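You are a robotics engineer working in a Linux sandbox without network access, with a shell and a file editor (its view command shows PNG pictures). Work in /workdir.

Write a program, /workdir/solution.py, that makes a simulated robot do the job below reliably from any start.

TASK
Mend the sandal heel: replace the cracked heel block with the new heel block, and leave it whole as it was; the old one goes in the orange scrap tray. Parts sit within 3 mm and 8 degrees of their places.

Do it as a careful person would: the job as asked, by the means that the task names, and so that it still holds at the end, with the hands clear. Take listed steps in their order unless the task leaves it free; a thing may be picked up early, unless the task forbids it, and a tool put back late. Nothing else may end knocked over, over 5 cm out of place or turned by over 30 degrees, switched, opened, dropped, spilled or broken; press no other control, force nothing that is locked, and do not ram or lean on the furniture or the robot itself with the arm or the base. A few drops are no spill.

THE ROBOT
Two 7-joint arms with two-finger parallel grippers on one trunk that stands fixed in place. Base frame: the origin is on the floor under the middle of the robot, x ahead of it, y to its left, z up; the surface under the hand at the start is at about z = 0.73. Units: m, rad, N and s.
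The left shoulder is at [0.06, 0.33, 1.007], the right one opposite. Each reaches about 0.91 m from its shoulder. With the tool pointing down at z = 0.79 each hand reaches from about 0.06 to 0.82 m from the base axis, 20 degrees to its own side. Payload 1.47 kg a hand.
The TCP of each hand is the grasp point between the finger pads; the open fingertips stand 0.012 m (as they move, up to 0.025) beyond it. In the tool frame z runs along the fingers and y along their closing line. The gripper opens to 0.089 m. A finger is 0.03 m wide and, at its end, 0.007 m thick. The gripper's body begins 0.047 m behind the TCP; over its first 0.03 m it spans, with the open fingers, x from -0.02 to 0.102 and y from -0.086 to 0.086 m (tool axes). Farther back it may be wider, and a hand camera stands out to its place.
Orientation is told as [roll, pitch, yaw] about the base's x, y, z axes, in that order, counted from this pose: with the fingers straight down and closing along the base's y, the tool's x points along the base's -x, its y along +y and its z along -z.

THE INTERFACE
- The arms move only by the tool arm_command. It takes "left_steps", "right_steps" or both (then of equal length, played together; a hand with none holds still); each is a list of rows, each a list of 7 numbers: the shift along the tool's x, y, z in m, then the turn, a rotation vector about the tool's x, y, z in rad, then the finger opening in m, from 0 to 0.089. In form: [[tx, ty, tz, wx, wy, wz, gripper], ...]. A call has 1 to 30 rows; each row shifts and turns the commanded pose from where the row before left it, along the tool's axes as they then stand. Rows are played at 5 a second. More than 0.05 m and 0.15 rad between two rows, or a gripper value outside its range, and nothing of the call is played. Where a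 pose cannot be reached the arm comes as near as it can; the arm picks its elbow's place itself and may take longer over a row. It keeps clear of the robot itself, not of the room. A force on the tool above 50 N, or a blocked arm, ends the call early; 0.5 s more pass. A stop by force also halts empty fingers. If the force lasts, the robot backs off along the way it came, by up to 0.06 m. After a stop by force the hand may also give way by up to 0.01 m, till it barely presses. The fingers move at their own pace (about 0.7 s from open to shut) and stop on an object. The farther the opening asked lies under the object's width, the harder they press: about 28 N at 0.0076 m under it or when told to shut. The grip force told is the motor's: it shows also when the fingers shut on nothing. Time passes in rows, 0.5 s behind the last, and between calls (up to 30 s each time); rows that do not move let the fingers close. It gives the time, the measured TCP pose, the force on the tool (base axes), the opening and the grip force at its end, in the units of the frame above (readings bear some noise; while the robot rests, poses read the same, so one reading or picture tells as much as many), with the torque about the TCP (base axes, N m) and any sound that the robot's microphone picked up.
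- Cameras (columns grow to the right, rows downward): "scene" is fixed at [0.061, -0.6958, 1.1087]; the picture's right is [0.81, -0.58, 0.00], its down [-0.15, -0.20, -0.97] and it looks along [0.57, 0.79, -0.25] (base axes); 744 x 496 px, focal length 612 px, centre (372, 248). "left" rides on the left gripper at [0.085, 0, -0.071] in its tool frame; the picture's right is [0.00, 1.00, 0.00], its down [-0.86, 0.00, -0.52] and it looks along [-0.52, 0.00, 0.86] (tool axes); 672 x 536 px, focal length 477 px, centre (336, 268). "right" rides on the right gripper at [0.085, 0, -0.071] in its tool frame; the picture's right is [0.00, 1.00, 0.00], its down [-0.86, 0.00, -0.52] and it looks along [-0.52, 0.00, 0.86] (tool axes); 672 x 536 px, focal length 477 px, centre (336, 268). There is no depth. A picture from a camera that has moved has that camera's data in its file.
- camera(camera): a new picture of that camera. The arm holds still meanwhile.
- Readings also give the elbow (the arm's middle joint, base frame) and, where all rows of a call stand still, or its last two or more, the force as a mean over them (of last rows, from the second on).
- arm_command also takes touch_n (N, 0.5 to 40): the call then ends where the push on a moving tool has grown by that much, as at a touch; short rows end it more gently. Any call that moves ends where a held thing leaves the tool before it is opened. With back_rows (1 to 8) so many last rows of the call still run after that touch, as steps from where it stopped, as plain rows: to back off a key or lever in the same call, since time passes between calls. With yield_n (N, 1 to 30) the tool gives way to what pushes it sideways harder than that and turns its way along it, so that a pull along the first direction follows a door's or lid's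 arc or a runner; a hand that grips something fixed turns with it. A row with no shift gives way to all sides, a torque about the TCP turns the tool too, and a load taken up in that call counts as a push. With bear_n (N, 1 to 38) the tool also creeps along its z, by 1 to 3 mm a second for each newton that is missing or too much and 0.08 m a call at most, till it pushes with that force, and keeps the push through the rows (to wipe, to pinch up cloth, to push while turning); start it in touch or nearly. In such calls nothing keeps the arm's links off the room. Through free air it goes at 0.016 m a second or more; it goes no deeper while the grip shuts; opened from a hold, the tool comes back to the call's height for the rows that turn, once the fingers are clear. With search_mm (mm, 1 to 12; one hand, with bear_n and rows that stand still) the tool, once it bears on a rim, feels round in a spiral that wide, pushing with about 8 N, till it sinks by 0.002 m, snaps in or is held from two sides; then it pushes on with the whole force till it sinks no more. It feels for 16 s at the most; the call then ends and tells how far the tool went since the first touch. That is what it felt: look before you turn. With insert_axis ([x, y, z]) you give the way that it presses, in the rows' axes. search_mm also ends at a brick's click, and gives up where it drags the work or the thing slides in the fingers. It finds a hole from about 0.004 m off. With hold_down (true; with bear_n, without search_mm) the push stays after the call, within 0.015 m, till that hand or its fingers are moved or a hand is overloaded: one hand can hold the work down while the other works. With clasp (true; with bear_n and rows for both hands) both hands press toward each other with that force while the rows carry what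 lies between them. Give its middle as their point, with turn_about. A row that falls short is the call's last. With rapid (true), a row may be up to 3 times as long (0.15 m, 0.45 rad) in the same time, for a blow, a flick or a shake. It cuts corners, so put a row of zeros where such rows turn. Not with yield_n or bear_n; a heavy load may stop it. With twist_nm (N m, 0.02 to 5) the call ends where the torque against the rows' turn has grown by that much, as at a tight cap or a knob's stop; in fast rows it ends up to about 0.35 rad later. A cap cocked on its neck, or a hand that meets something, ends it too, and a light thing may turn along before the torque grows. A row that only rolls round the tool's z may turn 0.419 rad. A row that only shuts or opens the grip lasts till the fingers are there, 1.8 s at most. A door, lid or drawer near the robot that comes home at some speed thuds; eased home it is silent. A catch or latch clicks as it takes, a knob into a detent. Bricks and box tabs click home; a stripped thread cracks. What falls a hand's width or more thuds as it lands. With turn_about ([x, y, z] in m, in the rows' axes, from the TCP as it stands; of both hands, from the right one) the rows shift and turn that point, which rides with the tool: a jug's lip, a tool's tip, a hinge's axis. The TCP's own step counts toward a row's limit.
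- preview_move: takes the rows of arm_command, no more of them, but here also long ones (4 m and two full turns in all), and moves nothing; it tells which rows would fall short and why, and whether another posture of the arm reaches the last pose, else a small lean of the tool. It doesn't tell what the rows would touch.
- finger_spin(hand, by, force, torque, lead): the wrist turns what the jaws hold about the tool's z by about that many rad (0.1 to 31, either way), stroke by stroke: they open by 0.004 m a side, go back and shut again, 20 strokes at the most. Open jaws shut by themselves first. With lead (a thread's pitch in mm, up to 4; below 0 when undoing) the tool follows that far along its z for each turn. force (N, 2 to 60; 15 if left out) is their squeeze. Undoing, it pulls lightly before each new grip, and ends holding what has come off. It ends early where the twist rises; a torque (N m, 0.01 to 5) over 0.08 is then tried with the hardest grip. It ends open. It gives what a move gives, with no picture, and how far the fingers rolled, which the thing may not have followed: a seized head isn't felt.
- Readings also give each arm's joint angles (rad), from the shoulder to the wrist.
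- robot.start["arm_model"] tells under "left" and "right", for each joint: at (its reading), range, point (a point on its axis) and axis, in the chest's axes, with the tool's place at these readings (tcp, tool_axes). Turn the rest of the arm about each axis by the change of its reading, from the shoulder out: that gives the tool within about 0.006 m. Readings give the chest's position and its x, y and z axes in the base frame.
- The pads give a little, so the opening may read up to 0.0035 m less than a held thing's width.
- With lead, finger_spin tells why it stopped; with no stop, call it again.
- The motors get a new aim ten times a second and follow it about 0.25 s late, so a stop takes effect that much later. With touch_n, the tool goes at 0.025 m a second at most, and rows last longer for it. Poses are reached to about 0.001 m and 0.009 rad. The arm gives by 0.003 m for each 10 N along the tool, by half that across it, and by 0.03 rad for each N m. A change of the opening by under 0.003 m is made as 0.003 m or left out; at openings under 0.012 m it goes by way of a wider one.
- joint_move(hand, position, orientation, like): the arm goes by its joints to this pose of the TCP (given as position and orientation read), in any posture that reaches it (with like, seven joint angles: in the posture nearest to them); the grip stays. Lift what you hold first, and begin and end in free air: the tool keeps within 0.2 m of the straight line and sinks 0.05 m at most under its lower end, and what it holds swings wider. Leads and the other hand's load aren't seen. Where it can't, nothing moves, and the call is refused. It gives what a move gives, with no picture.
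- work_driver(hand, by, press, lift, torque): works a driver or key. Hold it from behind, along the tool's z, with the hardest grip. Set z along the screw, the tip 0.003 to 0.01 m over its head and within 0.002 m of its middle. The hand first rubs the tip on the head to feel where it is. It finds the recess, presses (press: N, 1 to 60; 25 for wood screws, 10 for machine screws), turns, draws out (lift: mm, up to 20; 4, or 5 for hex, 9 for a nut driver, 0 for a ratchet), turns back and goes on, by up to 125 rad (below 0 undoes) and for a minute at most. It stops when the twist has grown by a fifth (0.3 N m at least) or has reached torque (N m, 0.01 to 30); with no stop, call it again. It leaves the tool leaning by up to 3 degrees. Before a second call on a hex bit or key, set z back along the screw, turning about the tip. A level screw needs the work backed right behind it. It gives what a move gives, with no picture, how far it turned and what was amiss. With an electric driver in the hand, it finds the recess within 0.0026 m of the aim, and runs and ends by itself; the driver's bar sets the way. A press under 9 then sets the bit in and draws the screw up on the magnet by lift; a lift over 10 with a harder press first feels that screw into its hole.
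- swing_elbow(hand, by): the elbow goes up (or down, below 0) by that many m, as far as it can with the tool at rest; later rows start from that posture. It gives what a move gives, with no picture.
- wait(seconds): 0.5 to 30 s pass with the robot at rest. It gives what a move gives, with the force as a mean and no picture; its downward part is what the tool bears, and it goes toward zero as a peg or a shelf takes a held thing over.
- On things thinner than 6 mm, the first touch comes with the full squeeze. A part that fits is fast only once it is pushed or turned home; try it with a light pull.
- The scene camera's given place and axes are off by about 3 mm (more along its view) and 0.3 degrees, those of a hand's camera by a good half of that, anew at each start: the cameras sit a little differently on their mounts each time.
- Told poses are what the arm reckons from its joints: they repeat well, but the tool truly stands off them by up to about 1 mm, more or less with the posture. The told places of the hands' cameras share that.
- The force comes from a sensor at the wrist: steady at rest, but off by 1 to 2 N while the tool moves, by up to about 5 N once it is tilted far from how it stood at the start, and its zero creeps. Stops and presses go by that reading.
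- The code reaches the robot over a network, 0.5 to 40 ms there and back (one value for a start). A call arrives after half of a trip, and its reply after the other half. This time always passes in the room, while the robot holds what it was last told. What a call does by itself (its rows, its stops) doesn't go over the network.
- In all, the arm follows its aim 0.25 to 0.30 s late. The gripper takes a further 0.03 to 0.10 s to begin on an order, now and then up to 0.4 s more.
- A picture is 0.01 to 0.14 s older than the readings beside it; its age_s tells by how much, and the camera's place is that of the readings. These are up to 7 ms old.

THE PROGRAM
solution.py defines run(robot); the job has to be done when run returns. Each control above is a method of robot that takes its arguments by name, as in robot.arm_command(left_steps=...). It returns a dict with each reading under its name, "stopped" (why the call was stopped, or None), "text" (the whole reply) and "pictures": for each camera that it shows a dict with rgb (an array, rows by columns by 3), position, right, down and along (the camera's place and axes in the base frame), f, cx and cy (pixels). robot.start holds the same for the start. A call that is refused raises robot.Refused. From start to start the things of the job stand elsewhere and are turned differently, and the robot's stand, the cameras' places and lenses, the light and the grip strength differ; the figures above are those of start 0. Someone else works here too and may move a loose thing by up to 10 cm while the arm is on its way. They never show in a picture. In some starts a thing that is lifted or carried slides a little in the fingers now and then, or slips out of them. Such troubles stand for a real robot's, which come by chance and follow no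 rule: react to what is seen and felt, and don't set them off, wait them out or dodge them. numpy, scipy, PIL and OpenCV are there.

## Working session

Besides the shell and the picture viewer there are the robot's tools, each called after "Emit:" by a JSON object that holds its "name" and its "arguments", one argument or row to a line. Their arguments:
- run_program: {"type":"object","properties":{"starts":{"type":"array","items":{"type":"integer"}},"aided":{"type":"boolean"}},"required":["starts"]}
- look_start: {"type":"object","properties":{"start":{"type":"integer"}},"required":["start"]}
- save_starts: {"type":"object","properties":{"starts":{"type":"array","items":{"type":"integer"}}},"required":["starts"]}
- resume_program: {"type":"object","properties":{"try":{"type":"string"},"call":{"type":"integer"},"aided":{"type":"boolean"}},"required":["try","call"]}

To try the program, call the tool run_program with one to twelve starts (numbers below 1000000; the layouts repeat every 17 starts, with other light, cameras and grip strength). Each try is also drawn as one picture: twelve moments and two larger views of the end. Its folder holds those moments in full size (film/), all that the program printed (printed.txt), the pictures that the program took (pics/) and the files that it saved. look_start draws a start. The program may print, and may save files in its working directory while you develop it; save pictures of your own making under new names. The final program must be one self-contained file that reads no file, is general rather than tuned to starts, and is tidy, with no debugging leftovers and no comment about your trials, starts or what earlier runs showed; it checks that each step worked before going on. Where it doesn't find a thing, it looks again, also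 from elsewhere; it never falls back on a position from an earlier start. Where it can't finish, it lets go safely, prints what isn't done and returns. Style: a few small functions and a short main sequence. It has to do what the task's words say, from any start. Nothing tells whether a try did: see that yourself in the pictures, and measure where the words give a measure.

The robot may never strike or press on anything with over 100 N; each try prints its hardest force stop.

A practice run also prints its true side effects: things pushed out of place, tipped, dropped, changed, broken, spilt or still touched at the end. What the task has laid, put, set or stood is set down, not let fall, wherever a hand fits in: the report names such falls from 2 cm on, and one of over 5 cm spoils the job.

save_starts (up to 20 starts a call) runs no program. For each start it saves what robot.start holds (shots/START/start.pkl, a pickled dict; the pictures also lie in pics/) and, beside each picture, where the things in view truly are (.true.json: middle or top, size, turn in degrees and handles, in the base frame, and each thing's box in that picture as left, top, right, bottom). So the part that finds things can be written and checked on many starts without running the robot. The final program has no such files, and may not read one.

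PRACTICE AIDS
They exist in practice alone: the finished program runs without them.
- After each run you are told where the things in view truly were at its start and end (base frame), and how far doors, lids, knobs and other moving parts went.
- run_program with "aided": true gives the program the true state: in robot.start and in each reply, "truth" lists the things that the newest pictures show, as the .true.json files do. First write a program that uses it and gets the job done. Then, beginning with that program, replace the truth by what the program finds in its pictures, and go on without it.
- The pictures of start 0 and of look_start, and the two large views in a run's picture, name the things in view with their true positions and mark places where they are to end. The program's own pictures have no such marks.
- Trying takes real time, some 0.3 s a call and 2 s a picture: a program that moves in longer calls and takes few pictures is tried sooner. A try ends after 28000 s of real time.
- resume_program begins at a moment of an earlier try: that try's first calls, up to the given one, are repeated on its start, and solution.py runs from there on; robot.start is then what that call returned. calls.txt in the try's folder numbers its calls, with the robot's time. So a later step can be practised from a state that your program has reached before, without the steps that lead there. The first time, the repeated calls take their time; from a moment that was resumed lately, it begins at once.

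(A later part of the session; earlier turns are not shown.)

View /workdir/v/m_scene0.png

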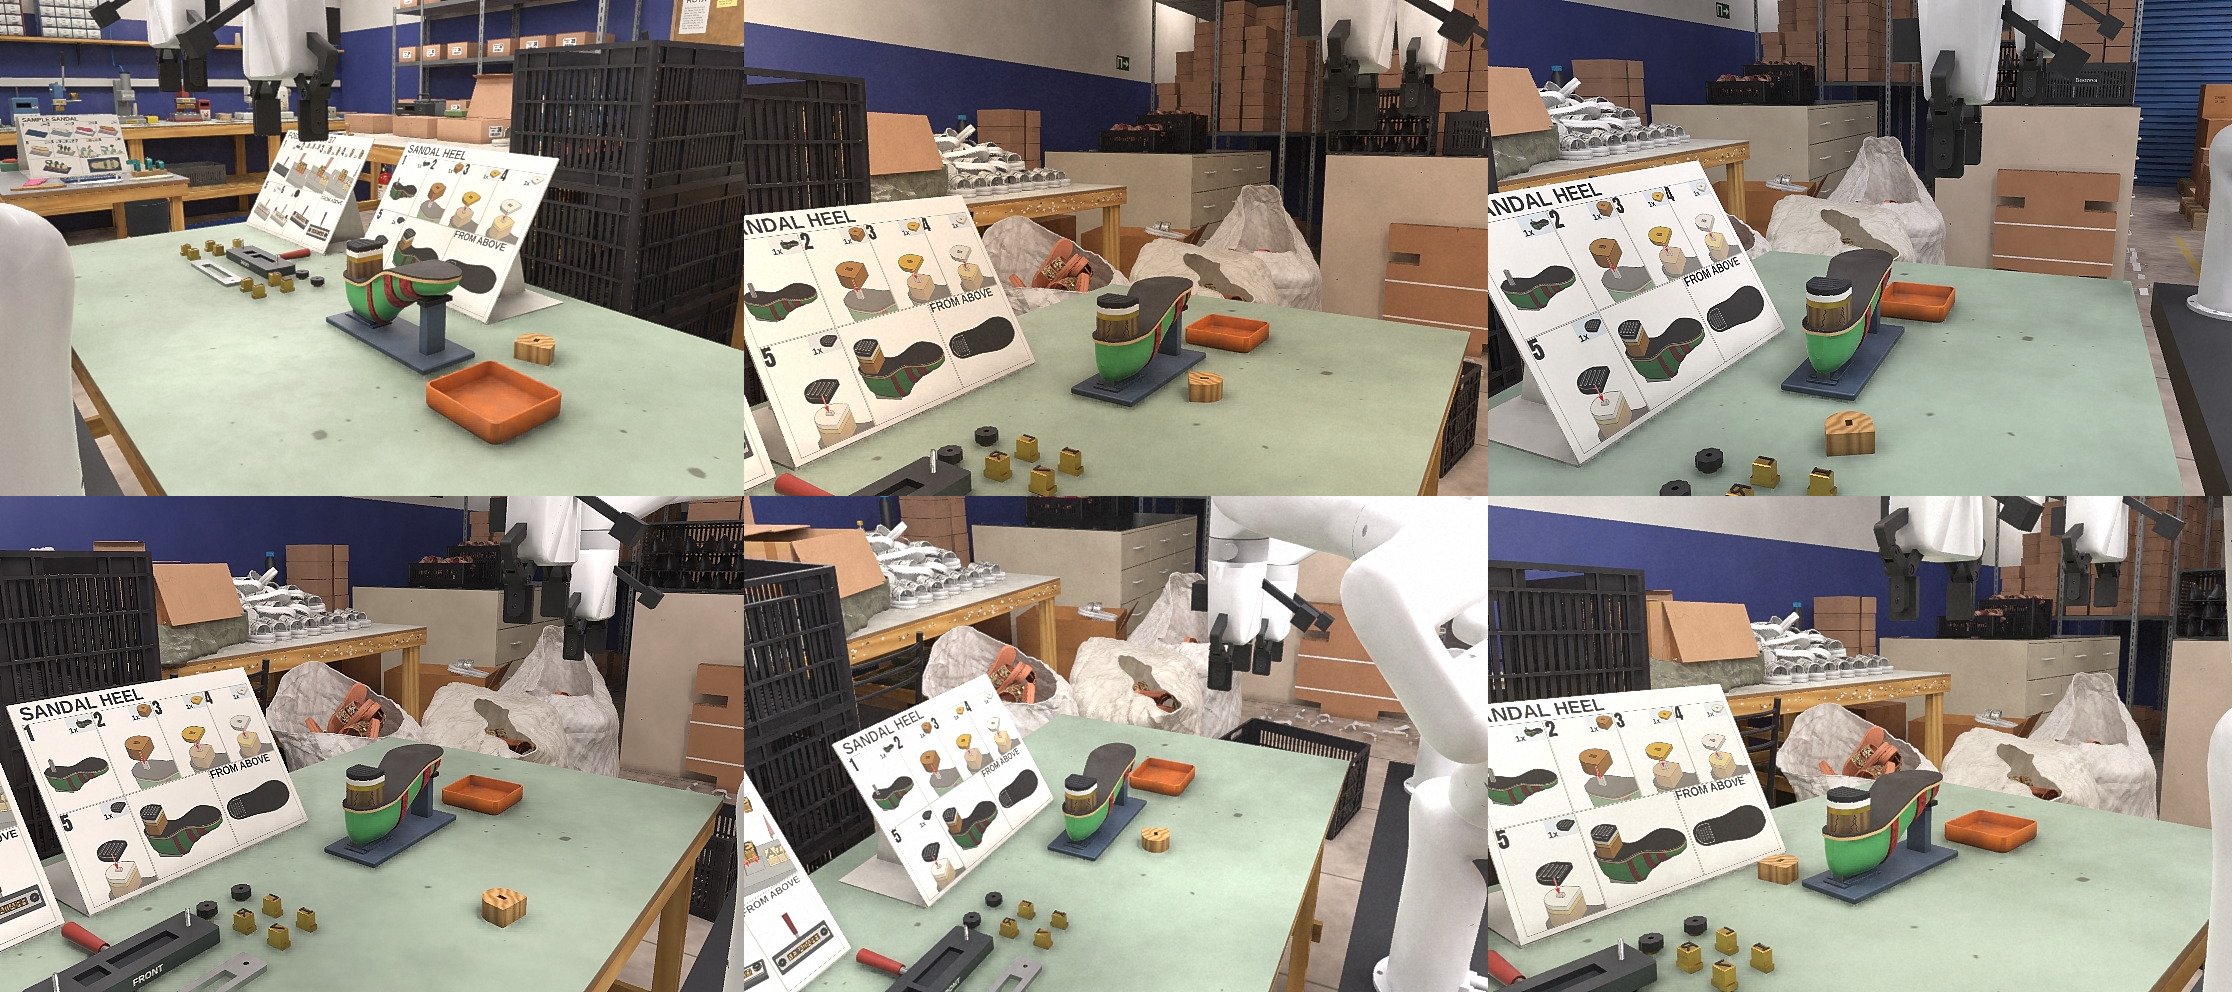

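View /workdir/v/m_scene1.png

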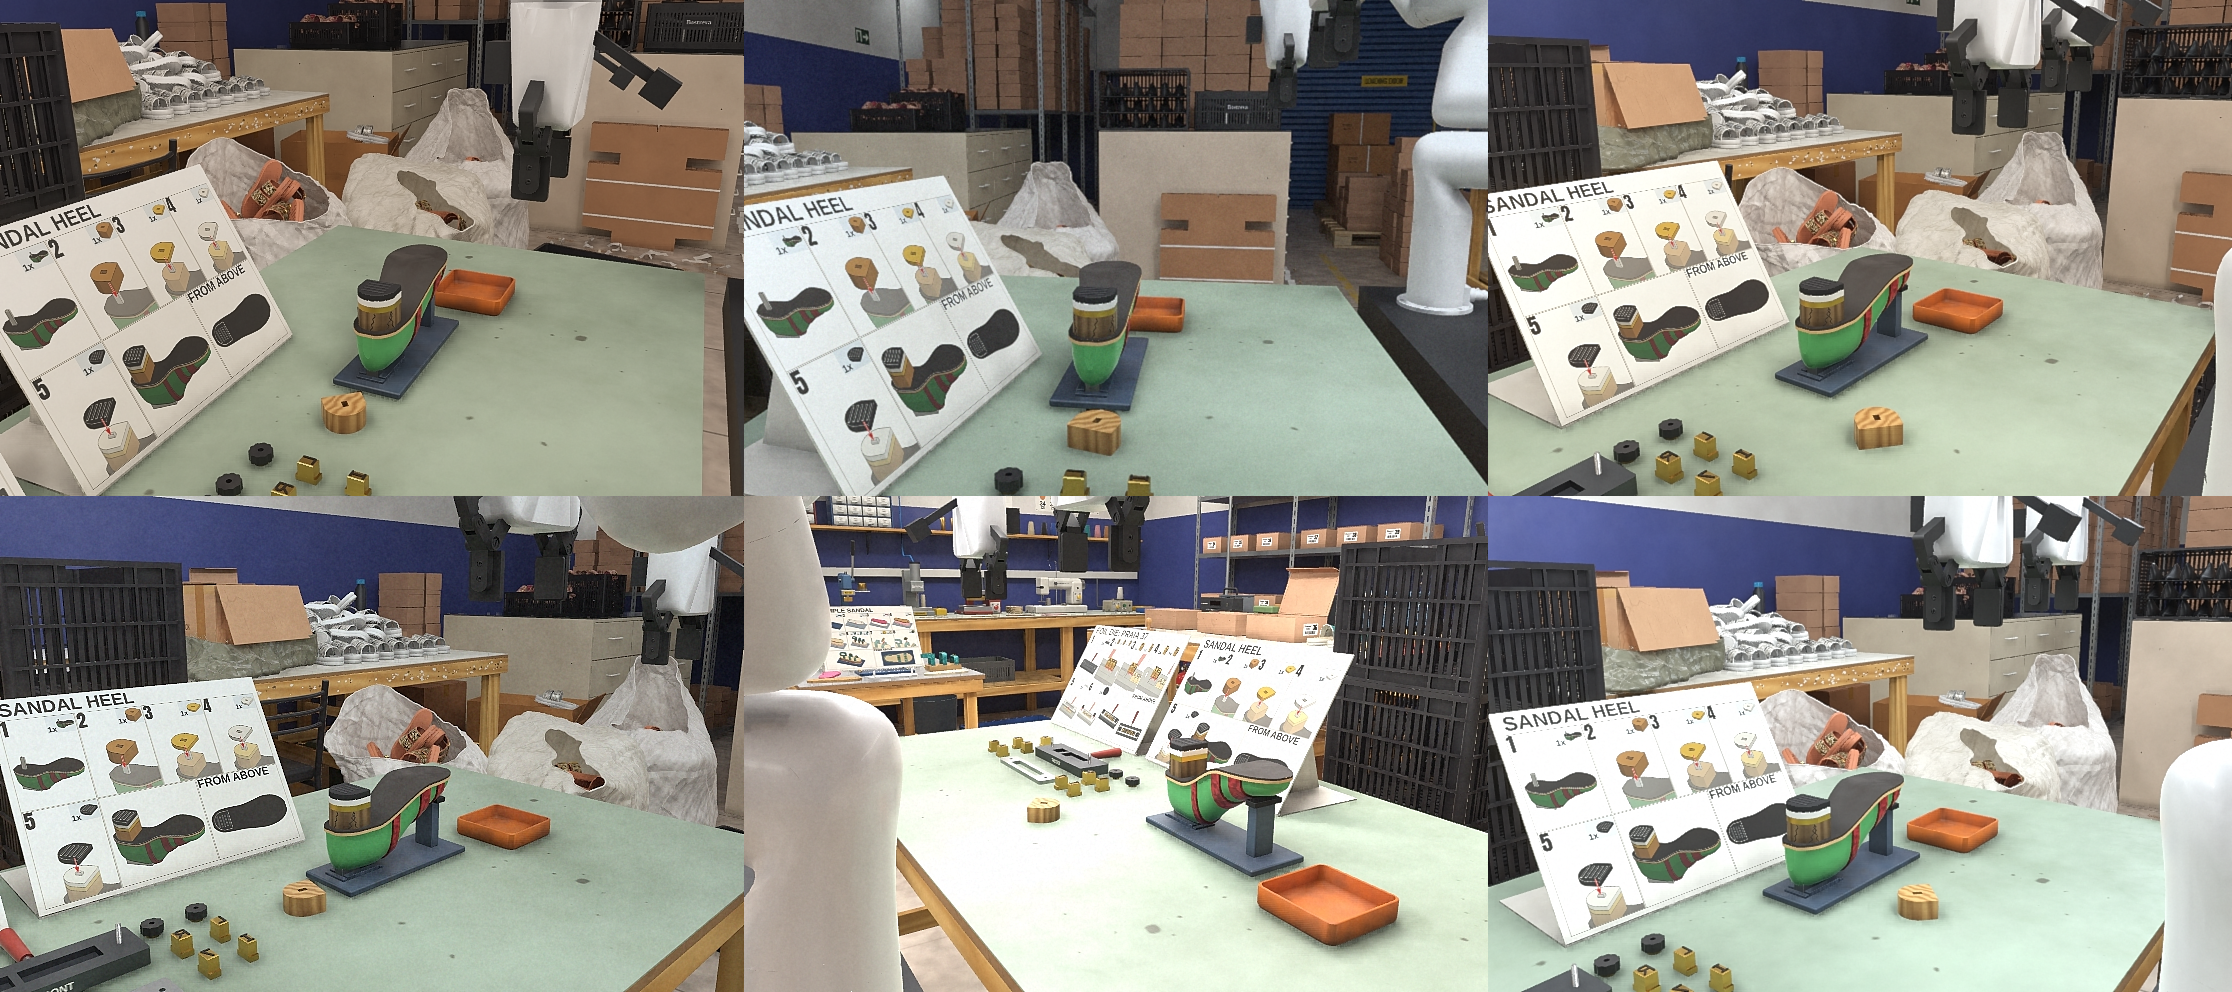

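View /workdir/v/m_left0.png

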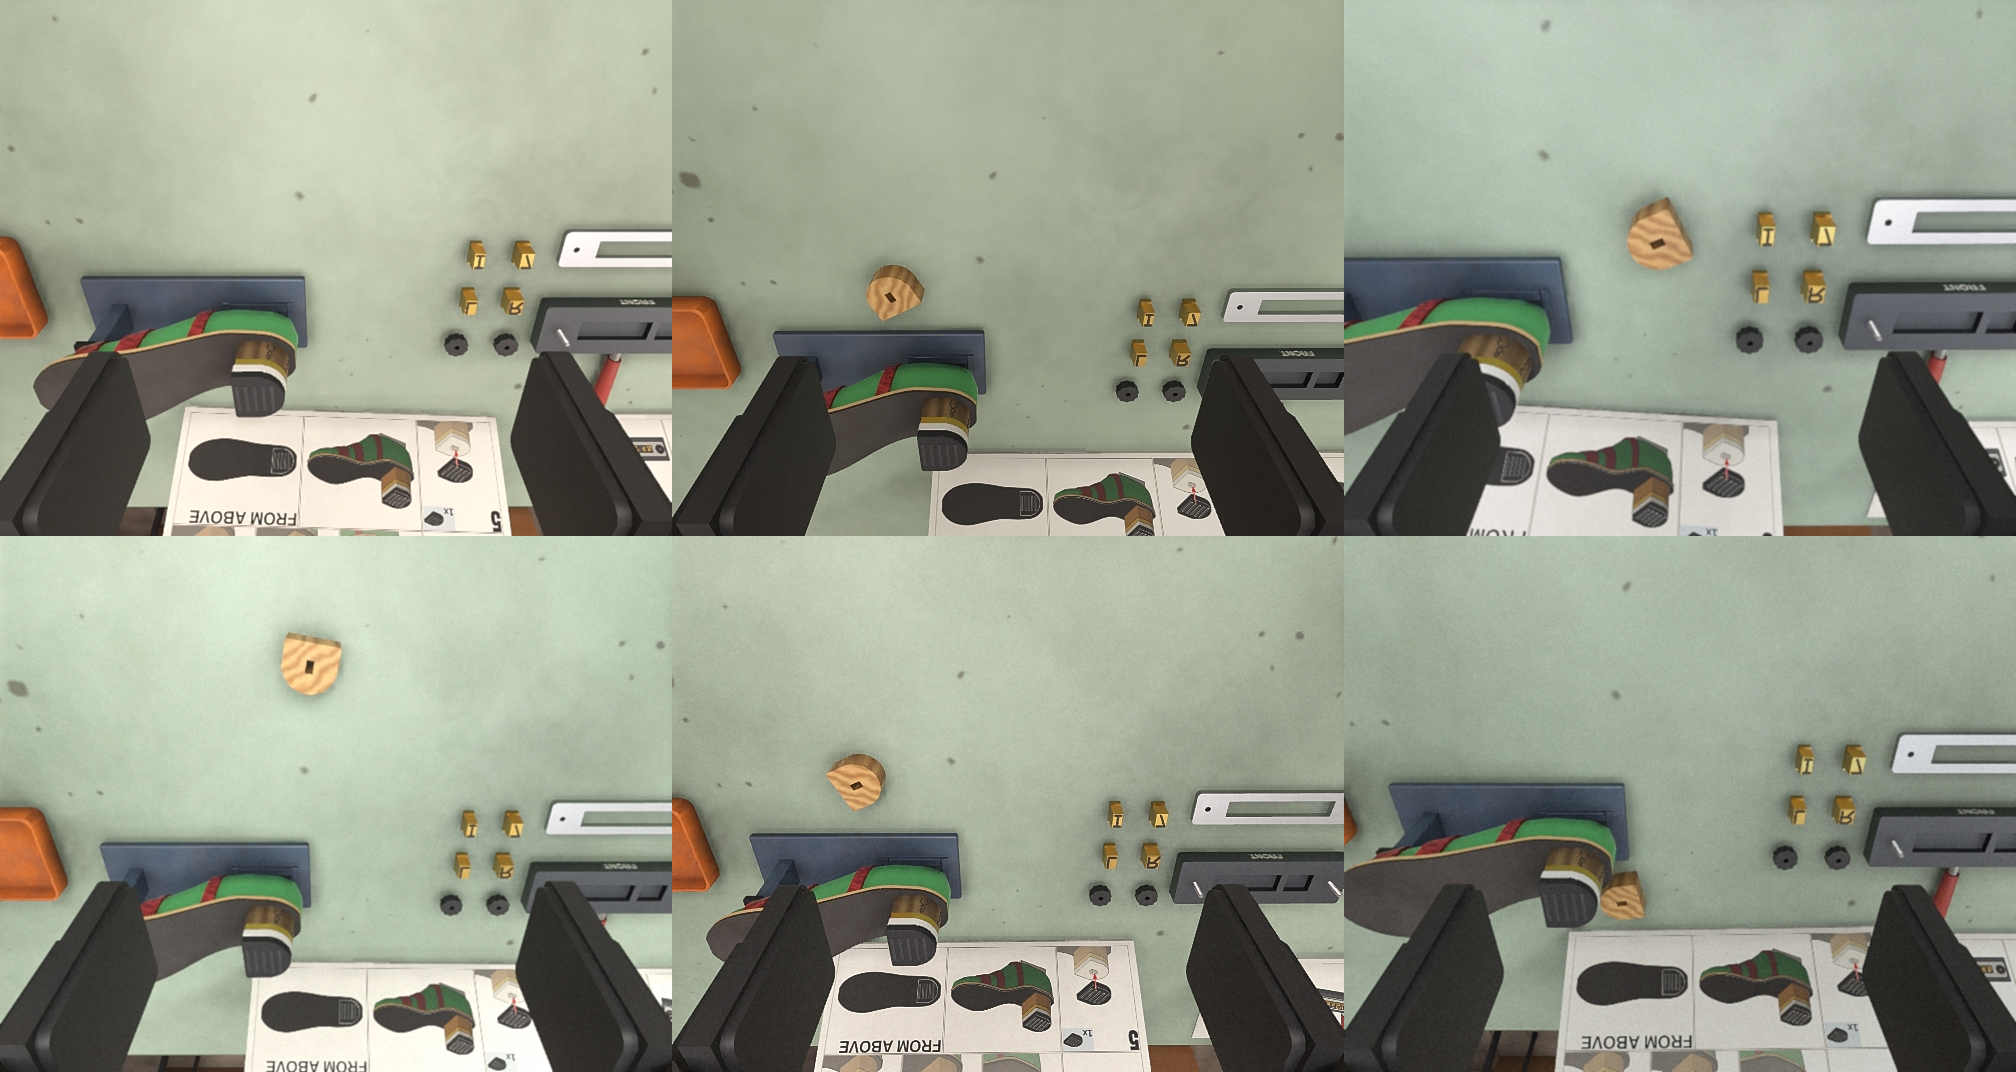

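```bash
cd /workdir; cat > lib0.py <<'E'
import numpy as np, cv2
from scipy.spatial.transform import Rotation as Rot
R0=np.diag([-1.,1.,-1.])
def ori(yaw=0,pitch=0,roll=0): return Rot.from_euler('xyz',[roll,pitch,yaw]).as_matrix()@R0
class Arm:
    def __init__(s,robot,side):
        s.r=robot; s.side=side; s.upd(robot.start); s.grip=0.089; s.cp=s.p.copy(); s.cR=s.R.copy()
    def upd(s,rep):
        s.rep=rep; s.p=np.array(rep[s.side+'_position']); o=rep[s.side+'_orientation']
        s.R=Rot.from_euler('xyz',o).as_matrix()@R0
        s.f=np.array(rep[s.side+'_contact_force']); s.w=rep[s.side+'_grip_width']; s.tq=np.array(rep[s.side+'_ft_torque'])
    def rows(s,p,R=None,grip=None,step=0.04,rstep=0.14,p0=None,Rs=None):
        p0=s.p if p0 is None else p0; Rs=s.R if Rs is None else Rs
        R=Rs if R is None else R; g=s.grip if grip is None else grip
        p=np.array(p,float); rv=Rot.from_matrix(Rs.T@R).as_rotvec()
        n=int(max(1,np.ceil(np.linalg.norm(p-p0)/step),np.ceil(np.linalg.norm(rv)/rstep)))
        out=[]
        for i in range(n):
            Ri=Rs@Rot.from_rotvec(rv*i/n).as_matrix()
            out.append([*map(float,Ri.T@(p-p0)/n),*map(float,rv/n),g])
        return out
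    def cmd(s,rows,tag='',**kw):
        for i in range(0,len(rows),30):
            rep=s.r.arm_command(**{s.side+'_steps':rows[i:i+30]},**kw); s.upd(rep); s.grip=rows[-1][6]
            print(tag,s.side,'t',rep['time_s'],'p',s.p,'o',rep[s.side+'_orientation'],'f',s.f,'tq',s.tq,'w',s.w,'ff',rep[s.side+'_finger_force'],'stop',rep['stopped'],'pics',list(rep.get('pictures',{})))
            if rep['stopped']: break
        return rep
    def go(s,p,R=None,grip=None,step=0.04,tag='',**kw):
        return s.cmd(s.rows(p,R,grip,step),tag=tag,**kw)
    def setgrip(s,g,tag='grip'): return s.cmd([[0,0,0,0,0,0,g]],tag=tag)
def truth(rep):
    t=rep.get('truth')
    if isinstance(t,dict): t=t.get('things',t)
    return {x['name']:x for x in t}
E
cat lib0.py > solution.py; cat >> solution.py <<'E'
def run(robot):
    print(robot.start['truth'])
    T=truth(robot.start); h=np.array(T['heel tip']['centre'])
    L=Arm(robot,'left')
    rep=L.go([h[0]+0.02,h[1]+0.03,1.0],ori(0,-0.4))
    print(rep['text']); print(rep.keys())
    rep=robot.camera(camera='left'); print(rep['text']); print(rep.keys())
    L.go([h[0],h[1],0.95],ori(0))
    robot.camera(camera='left')
    L.go([h[0],h[1],0.90],ori(0))
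    robot.camera(camera='left')
    L.go([h[0]-0.06,h[1],0.88],ori(0,-0.6))
    robot.camera(camera='left')
    L.go([h[0]-0.06,h[1],0.95],ori(0))
    rep=L.go([h[0],h[1],0.95],ori(-np.pi/2))
    print(rep['text'])
    robot.camera(camera='left')
    L.go([h[0],h[1],0.90],ori(-np.pi/2))
    robot.camera(camera='left')
    robot.camera(camera='scene')
    for g in (0.07,0.052,0.03,0.0):
        L.go([h[0],h[1],0.93],ori(-np.pi/2))
        L.setgrip(g)
        robot.camera(camera='left')
        robot.camera(camera='scene')
E
```

```text
(no output)
```

Emit:
{"name": "run_program", "arguments": {
  "starts": [2],
  "aided": true
}}

```text
start 2: the program ran to its end; ended at 18 s after 30 calls; force stops 0; side effects: none; picture: runs/002_start2/film.png
truly, at the start (base frame, m): new heel block middle [0.537, 0.259, 0.743], turned 115.0 degrees; heel trim middle [0.61, 0.132, 0.848], turned -90.0 degrees; heel lift middle [0.61, 0.132, 0.856], turned -90.0 degrees; heel tip middle [0.61, 0.132, 0.865], turned -90.0 degrees; cracked heel block middle [0.61, 0.132, 0.831], turned -90.0 degrees; orange scrap tray top [0.57, -0.195, 0.734], turned -90.0 degrees; letter i slug middle [0.53, 0.355, 0.742], turned -90.0 degrees; figure seven slug middle [0.53, 0.405, 0.742], turned -90.0 degrees; letter l slug middle [0.59, 0.355, 0.742], turned -90.0 degrees; letter r slug middle [0.59, 0.405, 0.742], turned -90.0 degrees; lasted sandal middle [0.61, 0.042, 0.804], turned -90.0 degrees; thumb nut middle [0.655, 0.35, 0.738], turned 180.0 degrees; thumb nut middle [0.655, 0.41, 0.738], turned 180.0 degrees; keeper plate middle [0.525, 0.547, 0.734], turned -90.0 degrees; scrap tray middle [0.57, -0.195, 0.745], turned -90.0 degrees; heeling cradle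 middle [0.61, 0.045, 0.777], turned -90.0 degrees
truly, at the end (base frame, m): new heel block middle [0.537, 0.259, 0.743], turned 115.0 degrees; heel trim middle [0.61, 0.132, 0.848], turned -90.0 degrees; heel lift middle [0.61, 0.132, 0.856], turned -90.0 degrees; heel tip middle [0.61, 0.132, 0.865], turned -90.0 degrees; cracked heel block middle [0.61, 0.132, 0.831], turned -90.0 degrees; orange scrap tray top [0.57, -0.195, 0.734], turned -90.0 degrees; lasted sandal middle [0.61, 0.042, 0.804], turned -90.0 degrees; heeling cradle middle [0.61, 0.045, 0.777], turned -90.0 degrees; heel leaflet middle [0.858, 0.173, 0.863], turned -95.0 degrees; letter l slug middle [0.59, 0.355, 0.742], turned -90.0 degrees; thumb nut middle [0.655, 0.35, 0.738], turned 180.0 degrees; letter i slug middle [0.53, 0.355, 0.742], turned -90.0 degrees; letter r slug middle [0.59, 0.405, 0.742], turned -90.0 degrees; thumb nut middle [0.655, 0.41, 0.738], turned 180.0 degrees; scrap tray middle [0.57, -0.195, 0.745], turned -90.0 degrees
0 stop None pics []
 left t 7.4 p [0.5502 0.1309 0.9503] o [0.002, -0.002, -0.002] f [ 0.3  0.  -0.2] tq [-0.02  0.03  0.  ] w 0.0887 ff 0.0 stop None pics []
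 left t 9.7 p [0.5886 0.1336 0.9504] o [0.006, -0.003, -0.986] f [ 0.  -0.7  0.3] tq [0.09 0.02 0.  ] w 0.0887 ff 0.1 stop None pics []
time_s: 9.7
left_position: [0.5886, 0.1336, 0.9504]
left_orientation: [0.006, -0.003, -0.986]
left_contact_force: [0.0, -0.7, 0.3]
left_ft_torque: [0.09, 0.02, 0.0]
left_grip_width: 0.0887
left_finger_force: 0.1
left_joint angles: [-0.545, 1.464, 1.963, 1.571, -1.461, 1.958, -3.06]
left_elbow: [0.3321, 0.438, 1.058]
left hand out of reach, approached as far as the arm can: row 8 (row 8: joint 7 at its end (1 is at the shoulder); short by 0.002 m and 0.052 rad)
right_position: [0.3866, -0.0629, 1.1004]
right_orientation: [0.002, 0.0, 0.0]
right_contact_force: [0.1, -0.1, 0.1]
right_ft_torque: [0.01, 0.01, 0.01]
right_grip_width: 0.0887
right_finger_force: 0.0
right_joint angles: [0.62, -0.187, 0.058, 1.859, 0.01, 1.468, -2.464]
right_elbow: [0.056, -0.3291, 1.3051]
left joints allow a turn about the tool's z of: [0.0, -6.283]
chest position: [-0.0001, 0.0001, 1.007]
chest axes: [[1.0, 0.0002, 0.0], [-0.0002, 1.0, 0.0001], [0.0, -0.0001, 1.0]]
 left t 10.5 p [0.5879 0.1323 0.9483] o [0.005, 0.0, -0.995] f [ 0.3  0.3 -0.2] tq [-0.05  0.06  0.  ] w 0.0887 ff 0.0 stop None pics []
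 left t 11.3 p [0.5879 0.1323 0.9484] o [0.005, 0.002, -0.995] f [0.3 0.2 0.1] tq [-0.04  0.05  0.  ] w 0.0887 ff 0.0 stop None pics []
grip left t 12.3 p [0.588  0.1323 0.9485] o [-0.002, 0.004, -0.995] f [0.2 0.3 0.2] tq [-0.04  0.03  0.  ] w 0.0699 ff 0.1 stop None pics []
 left t 13.1 p [0.5879 0.1323 0.9484] o [-0.002, 0.004, -0.995] f [0.1 0.3 0.2] tq [-0.04  0.01  0.  ] w 0.0699 ff 0.0 stop None pics []
grip left t 14.0 p [0.588  0.1323 0.9484] o [-0.002, 0.004, -0.995] f [0.1 0.1 0.2] tq [-0.02  0.02  0.  ] w 0.0519 ff 0.1 stop None pics []
 left t 14.8 p [0.5879 0.1323 0.9484] o [-0.002, 0.004, -0.995] f [-0.1  0.1  0. ] tq [-0.02 -0.02  0.  ] w 0.0519 ff 0.1 stop None pics []
grip left t 16.0 p [0.588  0.1324 0.9484] o [-0.002, 0.004, -0.995] f [0.3 0.3 0. ] tq [-0.05  0.04  0.  ] w 0.0299 ff 0.0 stop None pics []
 left t 16.8 p [0.588  0.1323 0.9484] o [-0.002, 0.004, -0.995] f [0.1 0.3 0.1] tq [-0.05  0.01  0.  ] w 0.0299 ff 0.1 stop None pics []
grip left t 17.7 p [0.588  0.1324 0.9484] o [-0.002, 0.004, -0.995] f [0.2 0.2 0.3] tq [-0.02  0.02  0.  ] w 0.0 ff 22.0 stop None pics []
```

```bash
cd /workdir; ls runs runs/002_start2 runs/002_start2/pics; cut -c1-400 runs/002_start2/printed.txt | head -70; cat runs/002_start2/calls.txt | cut -c1-200 | head
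```

```text
runs:
002_start2

runs/002_start2:
calls.txt
film
film.png
pics
printed.txt
solution.py

runs/002_start2/pics:
000_left.json
000_left.png
000_right.json
000_right.png
000_scene.json
000_scene.png
002_left.json
002_left.png
004_left.json
004_left.png
006_left.json
006_left.png
009_left.json
009_left.png
012_left.json
012_left.png
014_left.json
014_left.png
015_scene.json
015_scene.png
018_left.json
018_left.png
019_scene.json
019_scene.png
022_left.json
022_left.png
023_scene.json
023_scene.png
026_left.json
026_left.png
027_scene.json
027_scene.png
030_left.json
030_left.png
031_scene.json
031_scene.png
[{'name': 'new heel block', 'centre': [0.537, 0.259, 0.743], 'size': [0.048, 0.052, 0.026], 'yaw': 115.0, 'tilt': 0, 'foot_top_z': [0.73, 0.756]}, {'name': 'heel trim', 'centre': [0.61, 0.132, 0.848], 'size': [0.048, 0.052, 0.008], 'yaw': -90.0, 'tilt': 0, 'foot_top_z': [0.844, 0.852]}, {'name': 'heel lift', 'centre': [0.61, 0.132, 0.856], 'size': [0.048, 0.052, 0.008], 'yaw': -90.0, 'tilt': 0, 'f
 left t 1.8 p [0.63   0.1633 1.0003] o [0.003, -0.399, 0.002] f [ 0.8 -0.2  0.3] tq [0.04 0.11 0.01] w 0.0887 ff 0.0 stop None pics []
time_s: 1.8
left_position: [0.63, 0.1633, 1.0003]
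left_orientation: [0.003, -0.399, 0.002]
left_contact_force: [0.8, -0.2, 0.3]
left_ft_torque: [0.04, 0.11, 0.01]
left_grip_width: 0.0887
left_finger_force: 0.0
left_joint angles: [0.918, 0.169, -0.632, 1.913, -0.035, 0.71, -2.805]
left_elbow: [0.1399, 0.2759, 1.2889]
right_position: [0.3867, -0.0632, 1.1003]
right_orientation: [0.0, 0.0, -0.002]
right_contact_force: [-0.2, 0.0, 0.1]
right_ft_torque: [0.0, -0.03, 0.01]
right_grip_width: 0.0887
right_finger_force: 0.1
right_joint angles: [0.62, -0.188, 0.058, 1.861, 0.01, 1.468, -2.466]
right_elbow: [0.056, -0.3291, 1.3051]
left joints allow a turn about the tool's z of: [0.175, -6.283]
chest position: [-0.0, 0.0001, 1.007]
chest axes: [[1.0, -0.0001, -0.0001], [0.0001, 1.0, 0.0], [0.0001, 0.0, 1.0]]
dict_keys(['stopped', 'text', 'time_s', 'left_position', 'left_orientation', 'left_contact_force', 'left_ft_torque', 'left_grip_width', 'left_finger_force', 'left_joint angles', 'left_elbow', 'right_position', 'right_orientation', 'right_contact_force', 'right_ft_torque', 'right_grip_width', 'right_finger_force', 'right_joint angles', 'right_elbow', "left joints allow a turn about the tool's z of"
taken
dict_keys(['stopped', 'text', 'taken', 'truth', 'pictures'])
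 left t 3.1 p [0.6103 0.1304 0.9501] o [-0.007, 0.002, -0.007] f [0.  0.1 0.1] tq [-0.02  0.01  0.  ] w 0.0887 ff 0.0 stop None pics []
 left t 4.1 p [0.6093 0.132  0.9008] o [0.005, -0.002, 0.002] f [ 0.1 -0.4  0.4] tq [0.05 0.02 0.01] w 0.0887 ff 0.0 stop None pics []
 left t 5.7 p [0.5502 0.1332 0.8793] o [-0.004, -0.599, 0.005] f [ 0.5 -0.5 -0.2] tq [0.1  0.04 0.02] w 0.0887 ff 0.0 stop None pics []
 left t 7.4 p [0.5502 0.1309 0.9503] o [0.002, -0.002, -0.002] f [ 0.3  0.  -0.2] tq [-0.02  0.03  0.  ] w 0.0887 ff 0.0 stop None pics []
 left t 9.7 p [0.5886 0.1336 0.9504] o [0.006, -0.003, -0.986] f [ 0.  -0.7  0.3] tq [0.09 0.02 0.  ] w 0.0887 ff 0.1 stop None pics []
time_s: 9.7
left_position: [0.5886, 0.1336, 0.9504]
left_orientation: [0.006, -0.003, -0.986]
left_contact_force: [0.0, -0.7, 0.3]
left_ft_torque: [0.09, 0.02, 0.0]
left_grip_width: 0.0887
left_finger_force: 0.1
left_joint angles: [-0.545, 1.464, 1.963, 1.571, -1.461, 1.958, -3.06]
left_elbow: [0.3321, 0.438, 1.058]
left hand out of reach, approached as far as the arm can: row 8 (row 8: joint 7 at its end (1 is at the shoulder); short by 0.002 m and 0.052 rad)
right_position: [0.3866, -0.0629, 1.1004]
right_orientation: [0.002, 0.0, 0.0]
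right_contact_force: [0.1, -0.1, 0.1]
right_ft_torque: [0.01, 0.01, 0.01]
right_grip_width: 0.0887
right_finger_force: 0.0
right_joint angles: [0.62, -0.187, 0.058, 1.859, 0.01, 1.468, -2.464]
right_elbow: [0.056, -0.3291, 1.3051]
left joints allow a turn about the tool's z of: [0.0, -6.283]
chest position: [-0.0001, 0.0001, 1.007]
chest axes: [[1.0, 0.0002, 0.0], [-0.0002, 1.0, 0.0001], [0.0, -0.0001, 1.0]]
 left t 10.5 p [0.5879 0.1323 0.9483] o [0.005, 0.0, -0.995] f [ 0.3  0.3 -0.2] tq [-0.05  0.06  0.  ] w 0.0887 ff 0.0 stop None pics []
 left t 11.3 p [0.5879 0.1323 0.9484] o [0.005, 0.002, -0.995] f [0.3 0.2 0.1] tq [-0.04  0.05  0.  ] w 0.0887 ff 0.0 stop None pics []
grip left t 12.3 p [0.588  0.1323 0.9485] o [-0.002, 0.004, -0.995] f [0.2 0.3 0.2] tq [-0.04  0.03  0.  ] w 0.0699 ff 0.1 stop None pics []
 left t 13.1 p [0.5879 0.1323 0.9484] o [-0.002, 0.004, -0.995] f [0.1 0.3 0.2] tq [-0.04  0.01  0.  ] w 0.0699 ff 0.0 stop None pics []
grip left t 14.0 p [0.588  0.1323 0.9484] o [-0.002, 0.004, -0.995] f [0.1 0.1 0.2] tq [-0.02  0.02  0.  ] w 0.0519 ff 0.1 stop None pics []
 left t 14.8 p [0.5879 0.1323 0.9484] o [-0.002, 0.004, -0.995] f [-0.1  0.1  0. ] tq [-0.02 -0.02  0.  ] w 0.0519 ff 0.1 stop None pics []
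grip left t 16.0 p [0.588  0.1324 0.9484] o [-0.002, 0.004, -0.995] f [0.3 0.3 0. ] tq [-0.05  0.04  0.  ] w 0.0299 ff 0.0 stop None pics []
 left t 16.8 p [0.588  0.1323 0.9484] o [-0.002, 0.004, -0.995] f [0.1 0.3 0.1] tq [-0.05  0.01  0.  ] w 0.0299 ff 0.1 stop None pics []
grip left t 17.7 p [0.588  0.1324 0.9484] o [-0.002, 0.004, -0.995] f [0.2 0.2 0.3] tq [-0.02  0.02  0.  ] w 0.0 ff 22.0 stop None pics []
1 1.8 s arm_command
2 1.8 s camera
3 3.1 s arm_command
4 3.1 s camera
5 4.1 s arm_command
6 4.1 s camera
7 5.7 s arm_command
8 5.7 s camera
9 7.4 s arm_command
10 9.7 s arm_command
```

View /workdir/runs/002_start2/film.png

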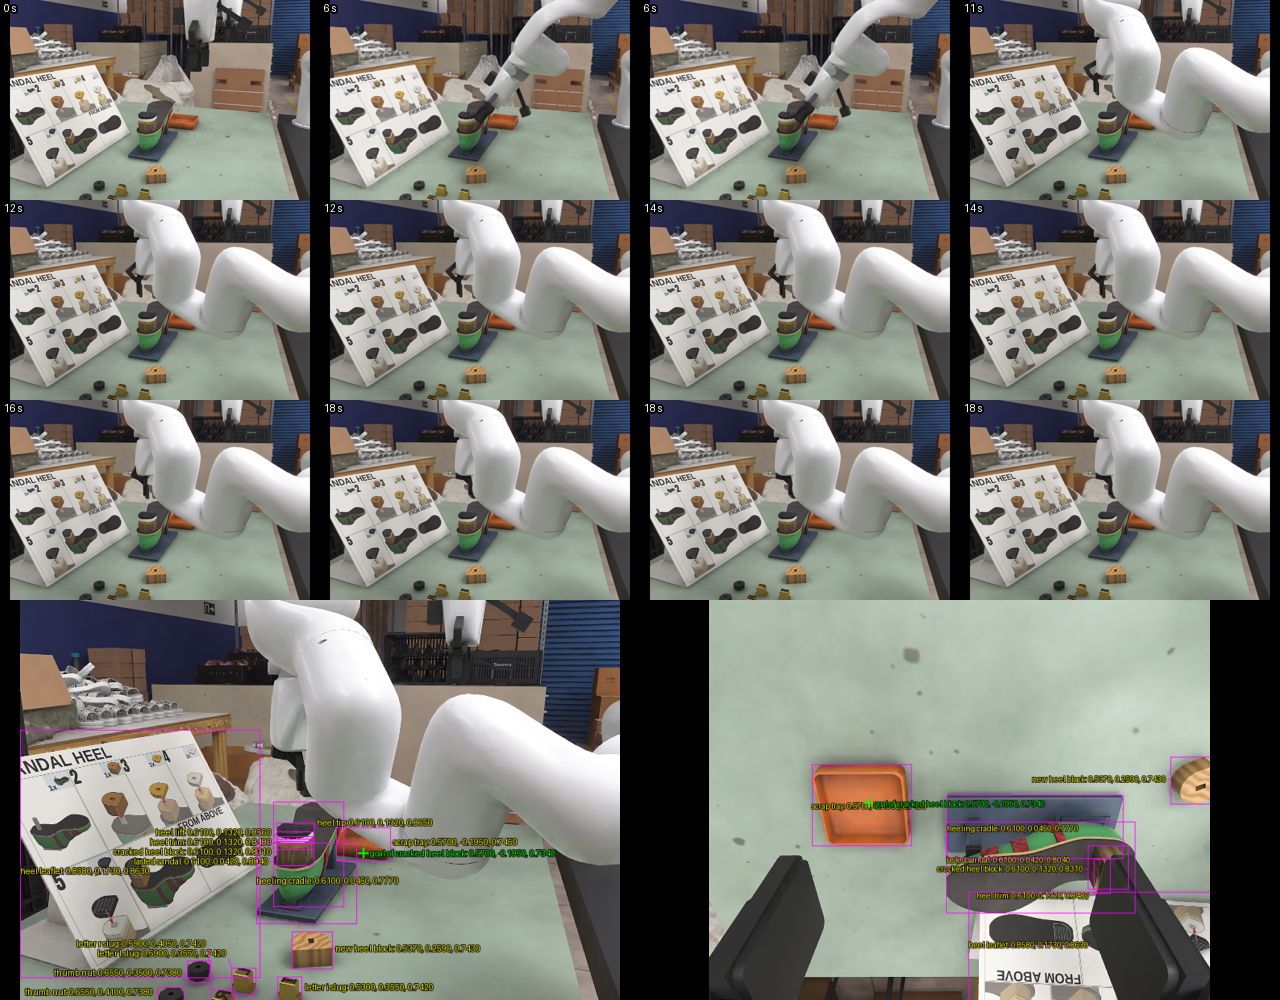

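```bash
cd /workdir; cat > mont.py <<'E'
import sys
from PIL import Image, ImageDraw
def mont(out,files,cols=3,scale=1.0):
    ims=[Image.open(f).convert('RGB') for f in files]
    w=max(i.size[0] for i in ims);h=max(i.size[1] for i in ims)
    rows=(len(ims)+cols-1)//cols
    M=Image.new('RGB',(w*cols,h*rows))
    for i,im in enumerate(ims):
        ImageDraw.Draw(im).text((4,4),files[i][-40:],fill=(255,0,0))
        M.paste(im,((i%cols)*w,(i//cols)*h))
    if scale!=1: M=M.resize((int(M.size[0]*scale),int(M.size[1]*scale)),Image.LANCZOS)
    M.save(out)
if __name__=='__main__':
    mont(sys.argv[1],sys.argv[4:],int(sys.argv[2]),float(sys.argv[3]))
E
cd runs/002_start2/pics; python3 /workdir/mont.py /workdir/v/a.png 3 1 002_left.png 004_left.png 006_left.png 009_left.png 022_left.png 030_left.png
```

```text
(no output)
```

View /workdir/v/a.png

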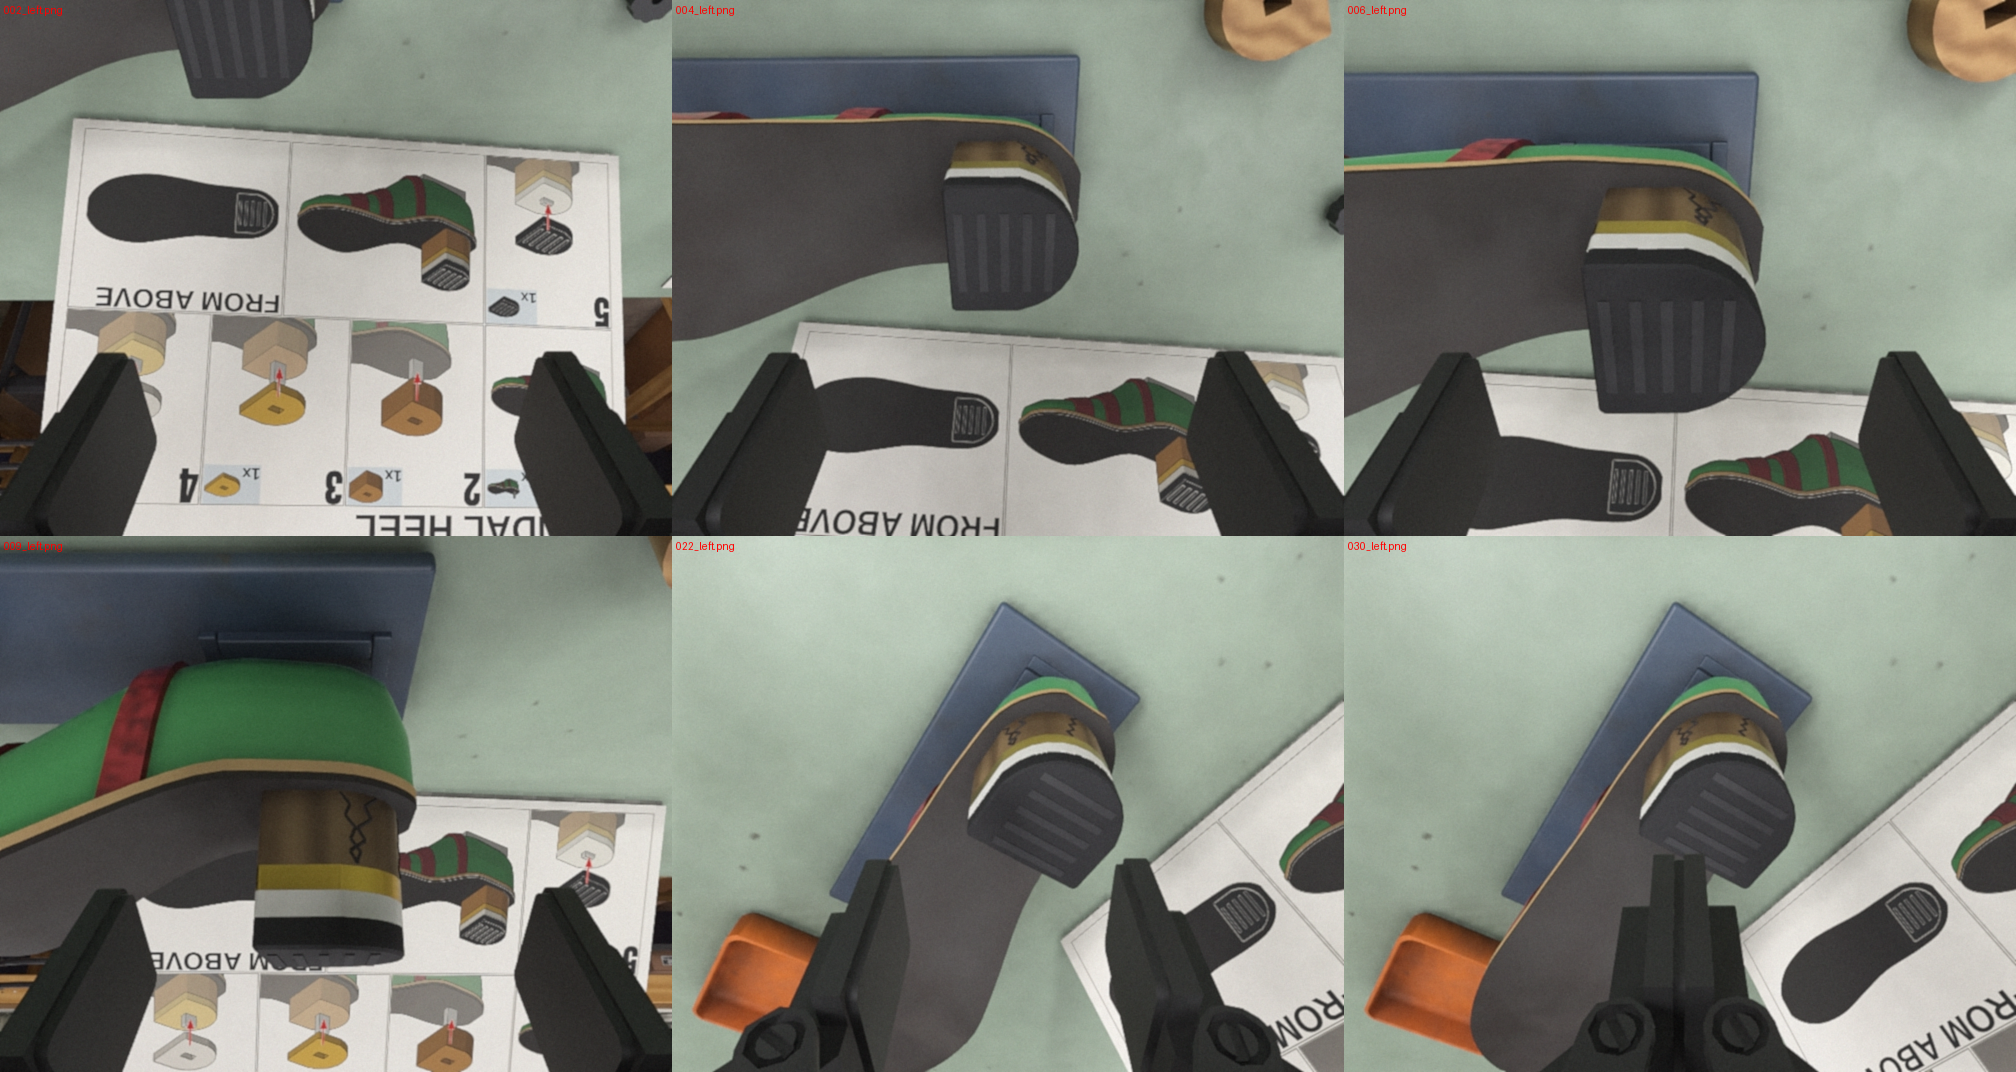

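```bash
cd /workdir; cat lib0.py > solution.py; cat >> solution.py <<'E'
def run(robot):
    T=truth(robot.start); h=np.array(T['heel tip']['centre'])
    L=Arm(robot,'left'); Y=ori(np.pi/2)
    L.go([0.45,0.13,0.95],Y)
    for g in (0.089,0.075,0.065,0.058,0.050,0.03,0.0):
        L.go([0.45,0.13,0.765],Y,grip=g)
        L.setgrip(g)
        L.go([0.45,0.13,0.73],Y,step=0.0012,touch_n=3,tag='TOUCH')
    L.go([0.45,0.13,0.95],Y,grip=0.07)
    rep=L.go([h[0],h[1],0.95],Y)
    print(rep['text'])
    robot.camera(camera='left')
    L.go([h[0],h[1],0.91],Y)
    robot.camera(camera='left')
E
```

```text
(no output)
```

Emit:
{"name": "run_program", "arguments": {
  "starts": [2],
  "aided": true
}}

```text
start 2: the program ran to its end; ended at 45 s after 27 calls; force stops 0; side effects: none; picture: runs/003_start2/film.png
truly, at the start (base frame, m): new heel block middle [0.537, 0.259, 0.743], turned 115.0 degrees; heel trim middle [0.61, 0.132, 0.848], turned -90.0 degrees; heel lift middle [0.61, 0.132, 0.856], turned -90.0 degrees; heel tip middle [0.61, 0.132, 0.865], turned -90.0 degrees; cracked heel block middle [0.61, 0.132, 0.831], turned -90.0 degrees; orange scrap tray top [0.57, -0.195, 0.734], turned -90.0 degrees; letter i slug middle [0.53, 0.355, 0.742], turned -90.0 degrees; figure seven slug middle [0.53, 0.405, 0.742], turned -90.0 degrees; letter l slug middle [0.59, 0.355, 0.742], turned -90.0 degrees; letter r slug middle [0.59, 0.405, 0.742], turned -90.0 degrees; lasted sandal middle [0.61, 0.042, 0.804], turned -90.0 degrees; thumb nut middle [0.655, 0.35, 0.738], turned 180.0 degrees; thumb nut middle [0.655, 0.41, 0.738], turned 180.0 degrees; keeper plate middle [0.525, 0.547, 0.734], turned -90.0 degrees; scrap tray middle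 [0.57, -0.195, 0.745], turned -90.0 degrees; heeling cradle middle [0.61, 0.045, 0.777], turned -90.0 degrees
truly, at the end (base frame, m): new heel block middle [0.537, 0.259, 0.743], turned 115.0 degrees; heel trim middle [0.61, 0.132, 0.848], turned -90.0 degrees; heel lift middle [0.61, 0.132, 0.856], turned -90.0 degrees; heel tip middle [0.61, 0.132, 0.865], turned -90.0 degrees; cracked heel block middle [0.61, 0.132, 0.831], turned -90.0 degrees; orange scrap tray top [0.57, -0.195, 0.734], turned -90.0 degrees; lasted sandal middle [0.61, 0.042, 0.804], turned -90.0 degrees; heeling cradle middle [0.61, 0.045, 0.777], turned -90.0 degrees; heel leaflet middle [0.858, 0.173, 0.863], turned -95.0 degrees; letter l slug middle [0.59, 0.355, 0.742], turned -90.0 degrees; thumb nut middle [0.655, 0.35, 0.738], turned 180.0 degrees; letter i slug middle [0.53, 0.355, 0.742], turned -90.0 degrees; letter r slug middle [0.59, 0.405, 0.742], turned -90.0 degrees; thumb nut middle [0.655, 0.41, 0.738], turned 180.0 degrees; figure seven slug middle [0.53, 0.405, 0.742], turned -90.0 degrees; scrap tray middle [0.57, -0.195, 0.745], turned -90.0 degrees
d in row 12 (left hand): the force on the tool changed by as much as was asked; the commanded pose now lies on the row's line, as far along as the tool got pics []
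 left t 32.5 p [0.4492 0.1297 0.7647] o [0.0, 0.0, 1.564] f [-0.1  0.   0.3] tq [-0.01 -0.02  0.  ] w 0.0299 ff 0.1 stop None pics []
grip left t 33.3 p [0.4492 0.1297 0.7646] o [0.0, 0.0, 1.564] f [ 0.1 -0.1  0.1] tq [0.01 0.01 0.  ] w 0.0299 ff 0.0 stop None pics []
TOUCH left t 35.9 p [0.4495 0.1298 0.7552] o [0.0, -0.001, 1.569] f [0.4 0.5 0.2] tq [-0.07  0.05  0.  ] w 0.0299 ff 0.0 stop stopped in row 11 (left hand): the force on the tool changed by as much as was asked; the commanded pose now lies on the row's line, as far along as the tool got pics []
 left t 37.2 p [0.4498 0.1298 0.7647] o [0.0, 0.0, 1.567] f [0.1 0.4 0.2] tq [-0.06  0.01 -0.01] w 0.0 ff 22.7 stop None pics []
grip left t 38.0 p [0.4498 0.1298 0.7646] o [0.0, 0.0, 1.569] f [0.1 0.4 0.3] tq [-0.07  0.   -0.01] w 0.0 ff 22.2 stop None pics []
TOUCH left t 40.6 p [0.4503 0.1299 0.7544] o [0.002, 0.0, 1.567] f [0.  0.1 0.3] tq [-0.02  0.    0.01] w 0.0 ff 22.7 stop stopped in row 11 (left hand): the force on the tool changed by as much as was asked; the commanded pose now lies on the row's line, as far along as the tool got pics []
 left t 42.2 p [0.4489 0.1297 0.9497] o [-0.005, 0.004, 1.576] f [0.  0.1 0.2] tq [-0.02 -0.01  0.01] w 0.0699 ff 0.0 stop None pics []
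 left t 43.9 p [0.6107 0.1319 0.9485] o [0.002, -0.007, 1.574] f [-0.1  0.5  0.1] tq [-0.07 -0.01  0.01] w 0.0699 ff 0.1 stop None pics []
time_s: 43.9
left_position: [0.6107, 0.1319, 0.9485]
left_orientation: [0.002, -0.007, 1.574]
left_contact_force: [-0.1, 0.5, 0.1]
left_ft_torque: [-0.07, -0.01, 0.01]
left_grip_width: 0.0699
left_finger_force: 0.1
left_joint angles: [0.613, 0.426, -0.33, 1.555, 0.14, 1.189, -1.311]
left_elbow: [0.2062, 0.2479, 1.253]
right_position: [0.3868, -0.0634, 1.1003]
right_orientation: [0.0, 0.0, -0.002]
right_contact_force: [0.3, -0.1, 0.2]
right_ft_torque: [0.02, 0.05, 0.01]
right_grip_width: 0.0887
right_finger_force: 0.0
right_joint angles: [0.62, -0.188, 0.058, 1.861, 0.01, 1.468, -2.466]
right_elbow: [0.056, -0.3291, 1.3051]
left joints allow a turn about the tool's z of: [1.92, -4.712]
chest position: [-0.0001, 0.0001, 1.007]
chest axes: [[1.0, -0.0001, 0.0], [0.0001, 1.0, 0.0], [0.0, 0.0, 1.0]]
 left t 44.8 p [0.6091 0.1318 0.9106] o [0.002, 0.002, 1.566] f [0.4 0.1 0.4] tq [-0.03  0.06  0.01] w 0.0699 ff 0.2 stop None pics []
```

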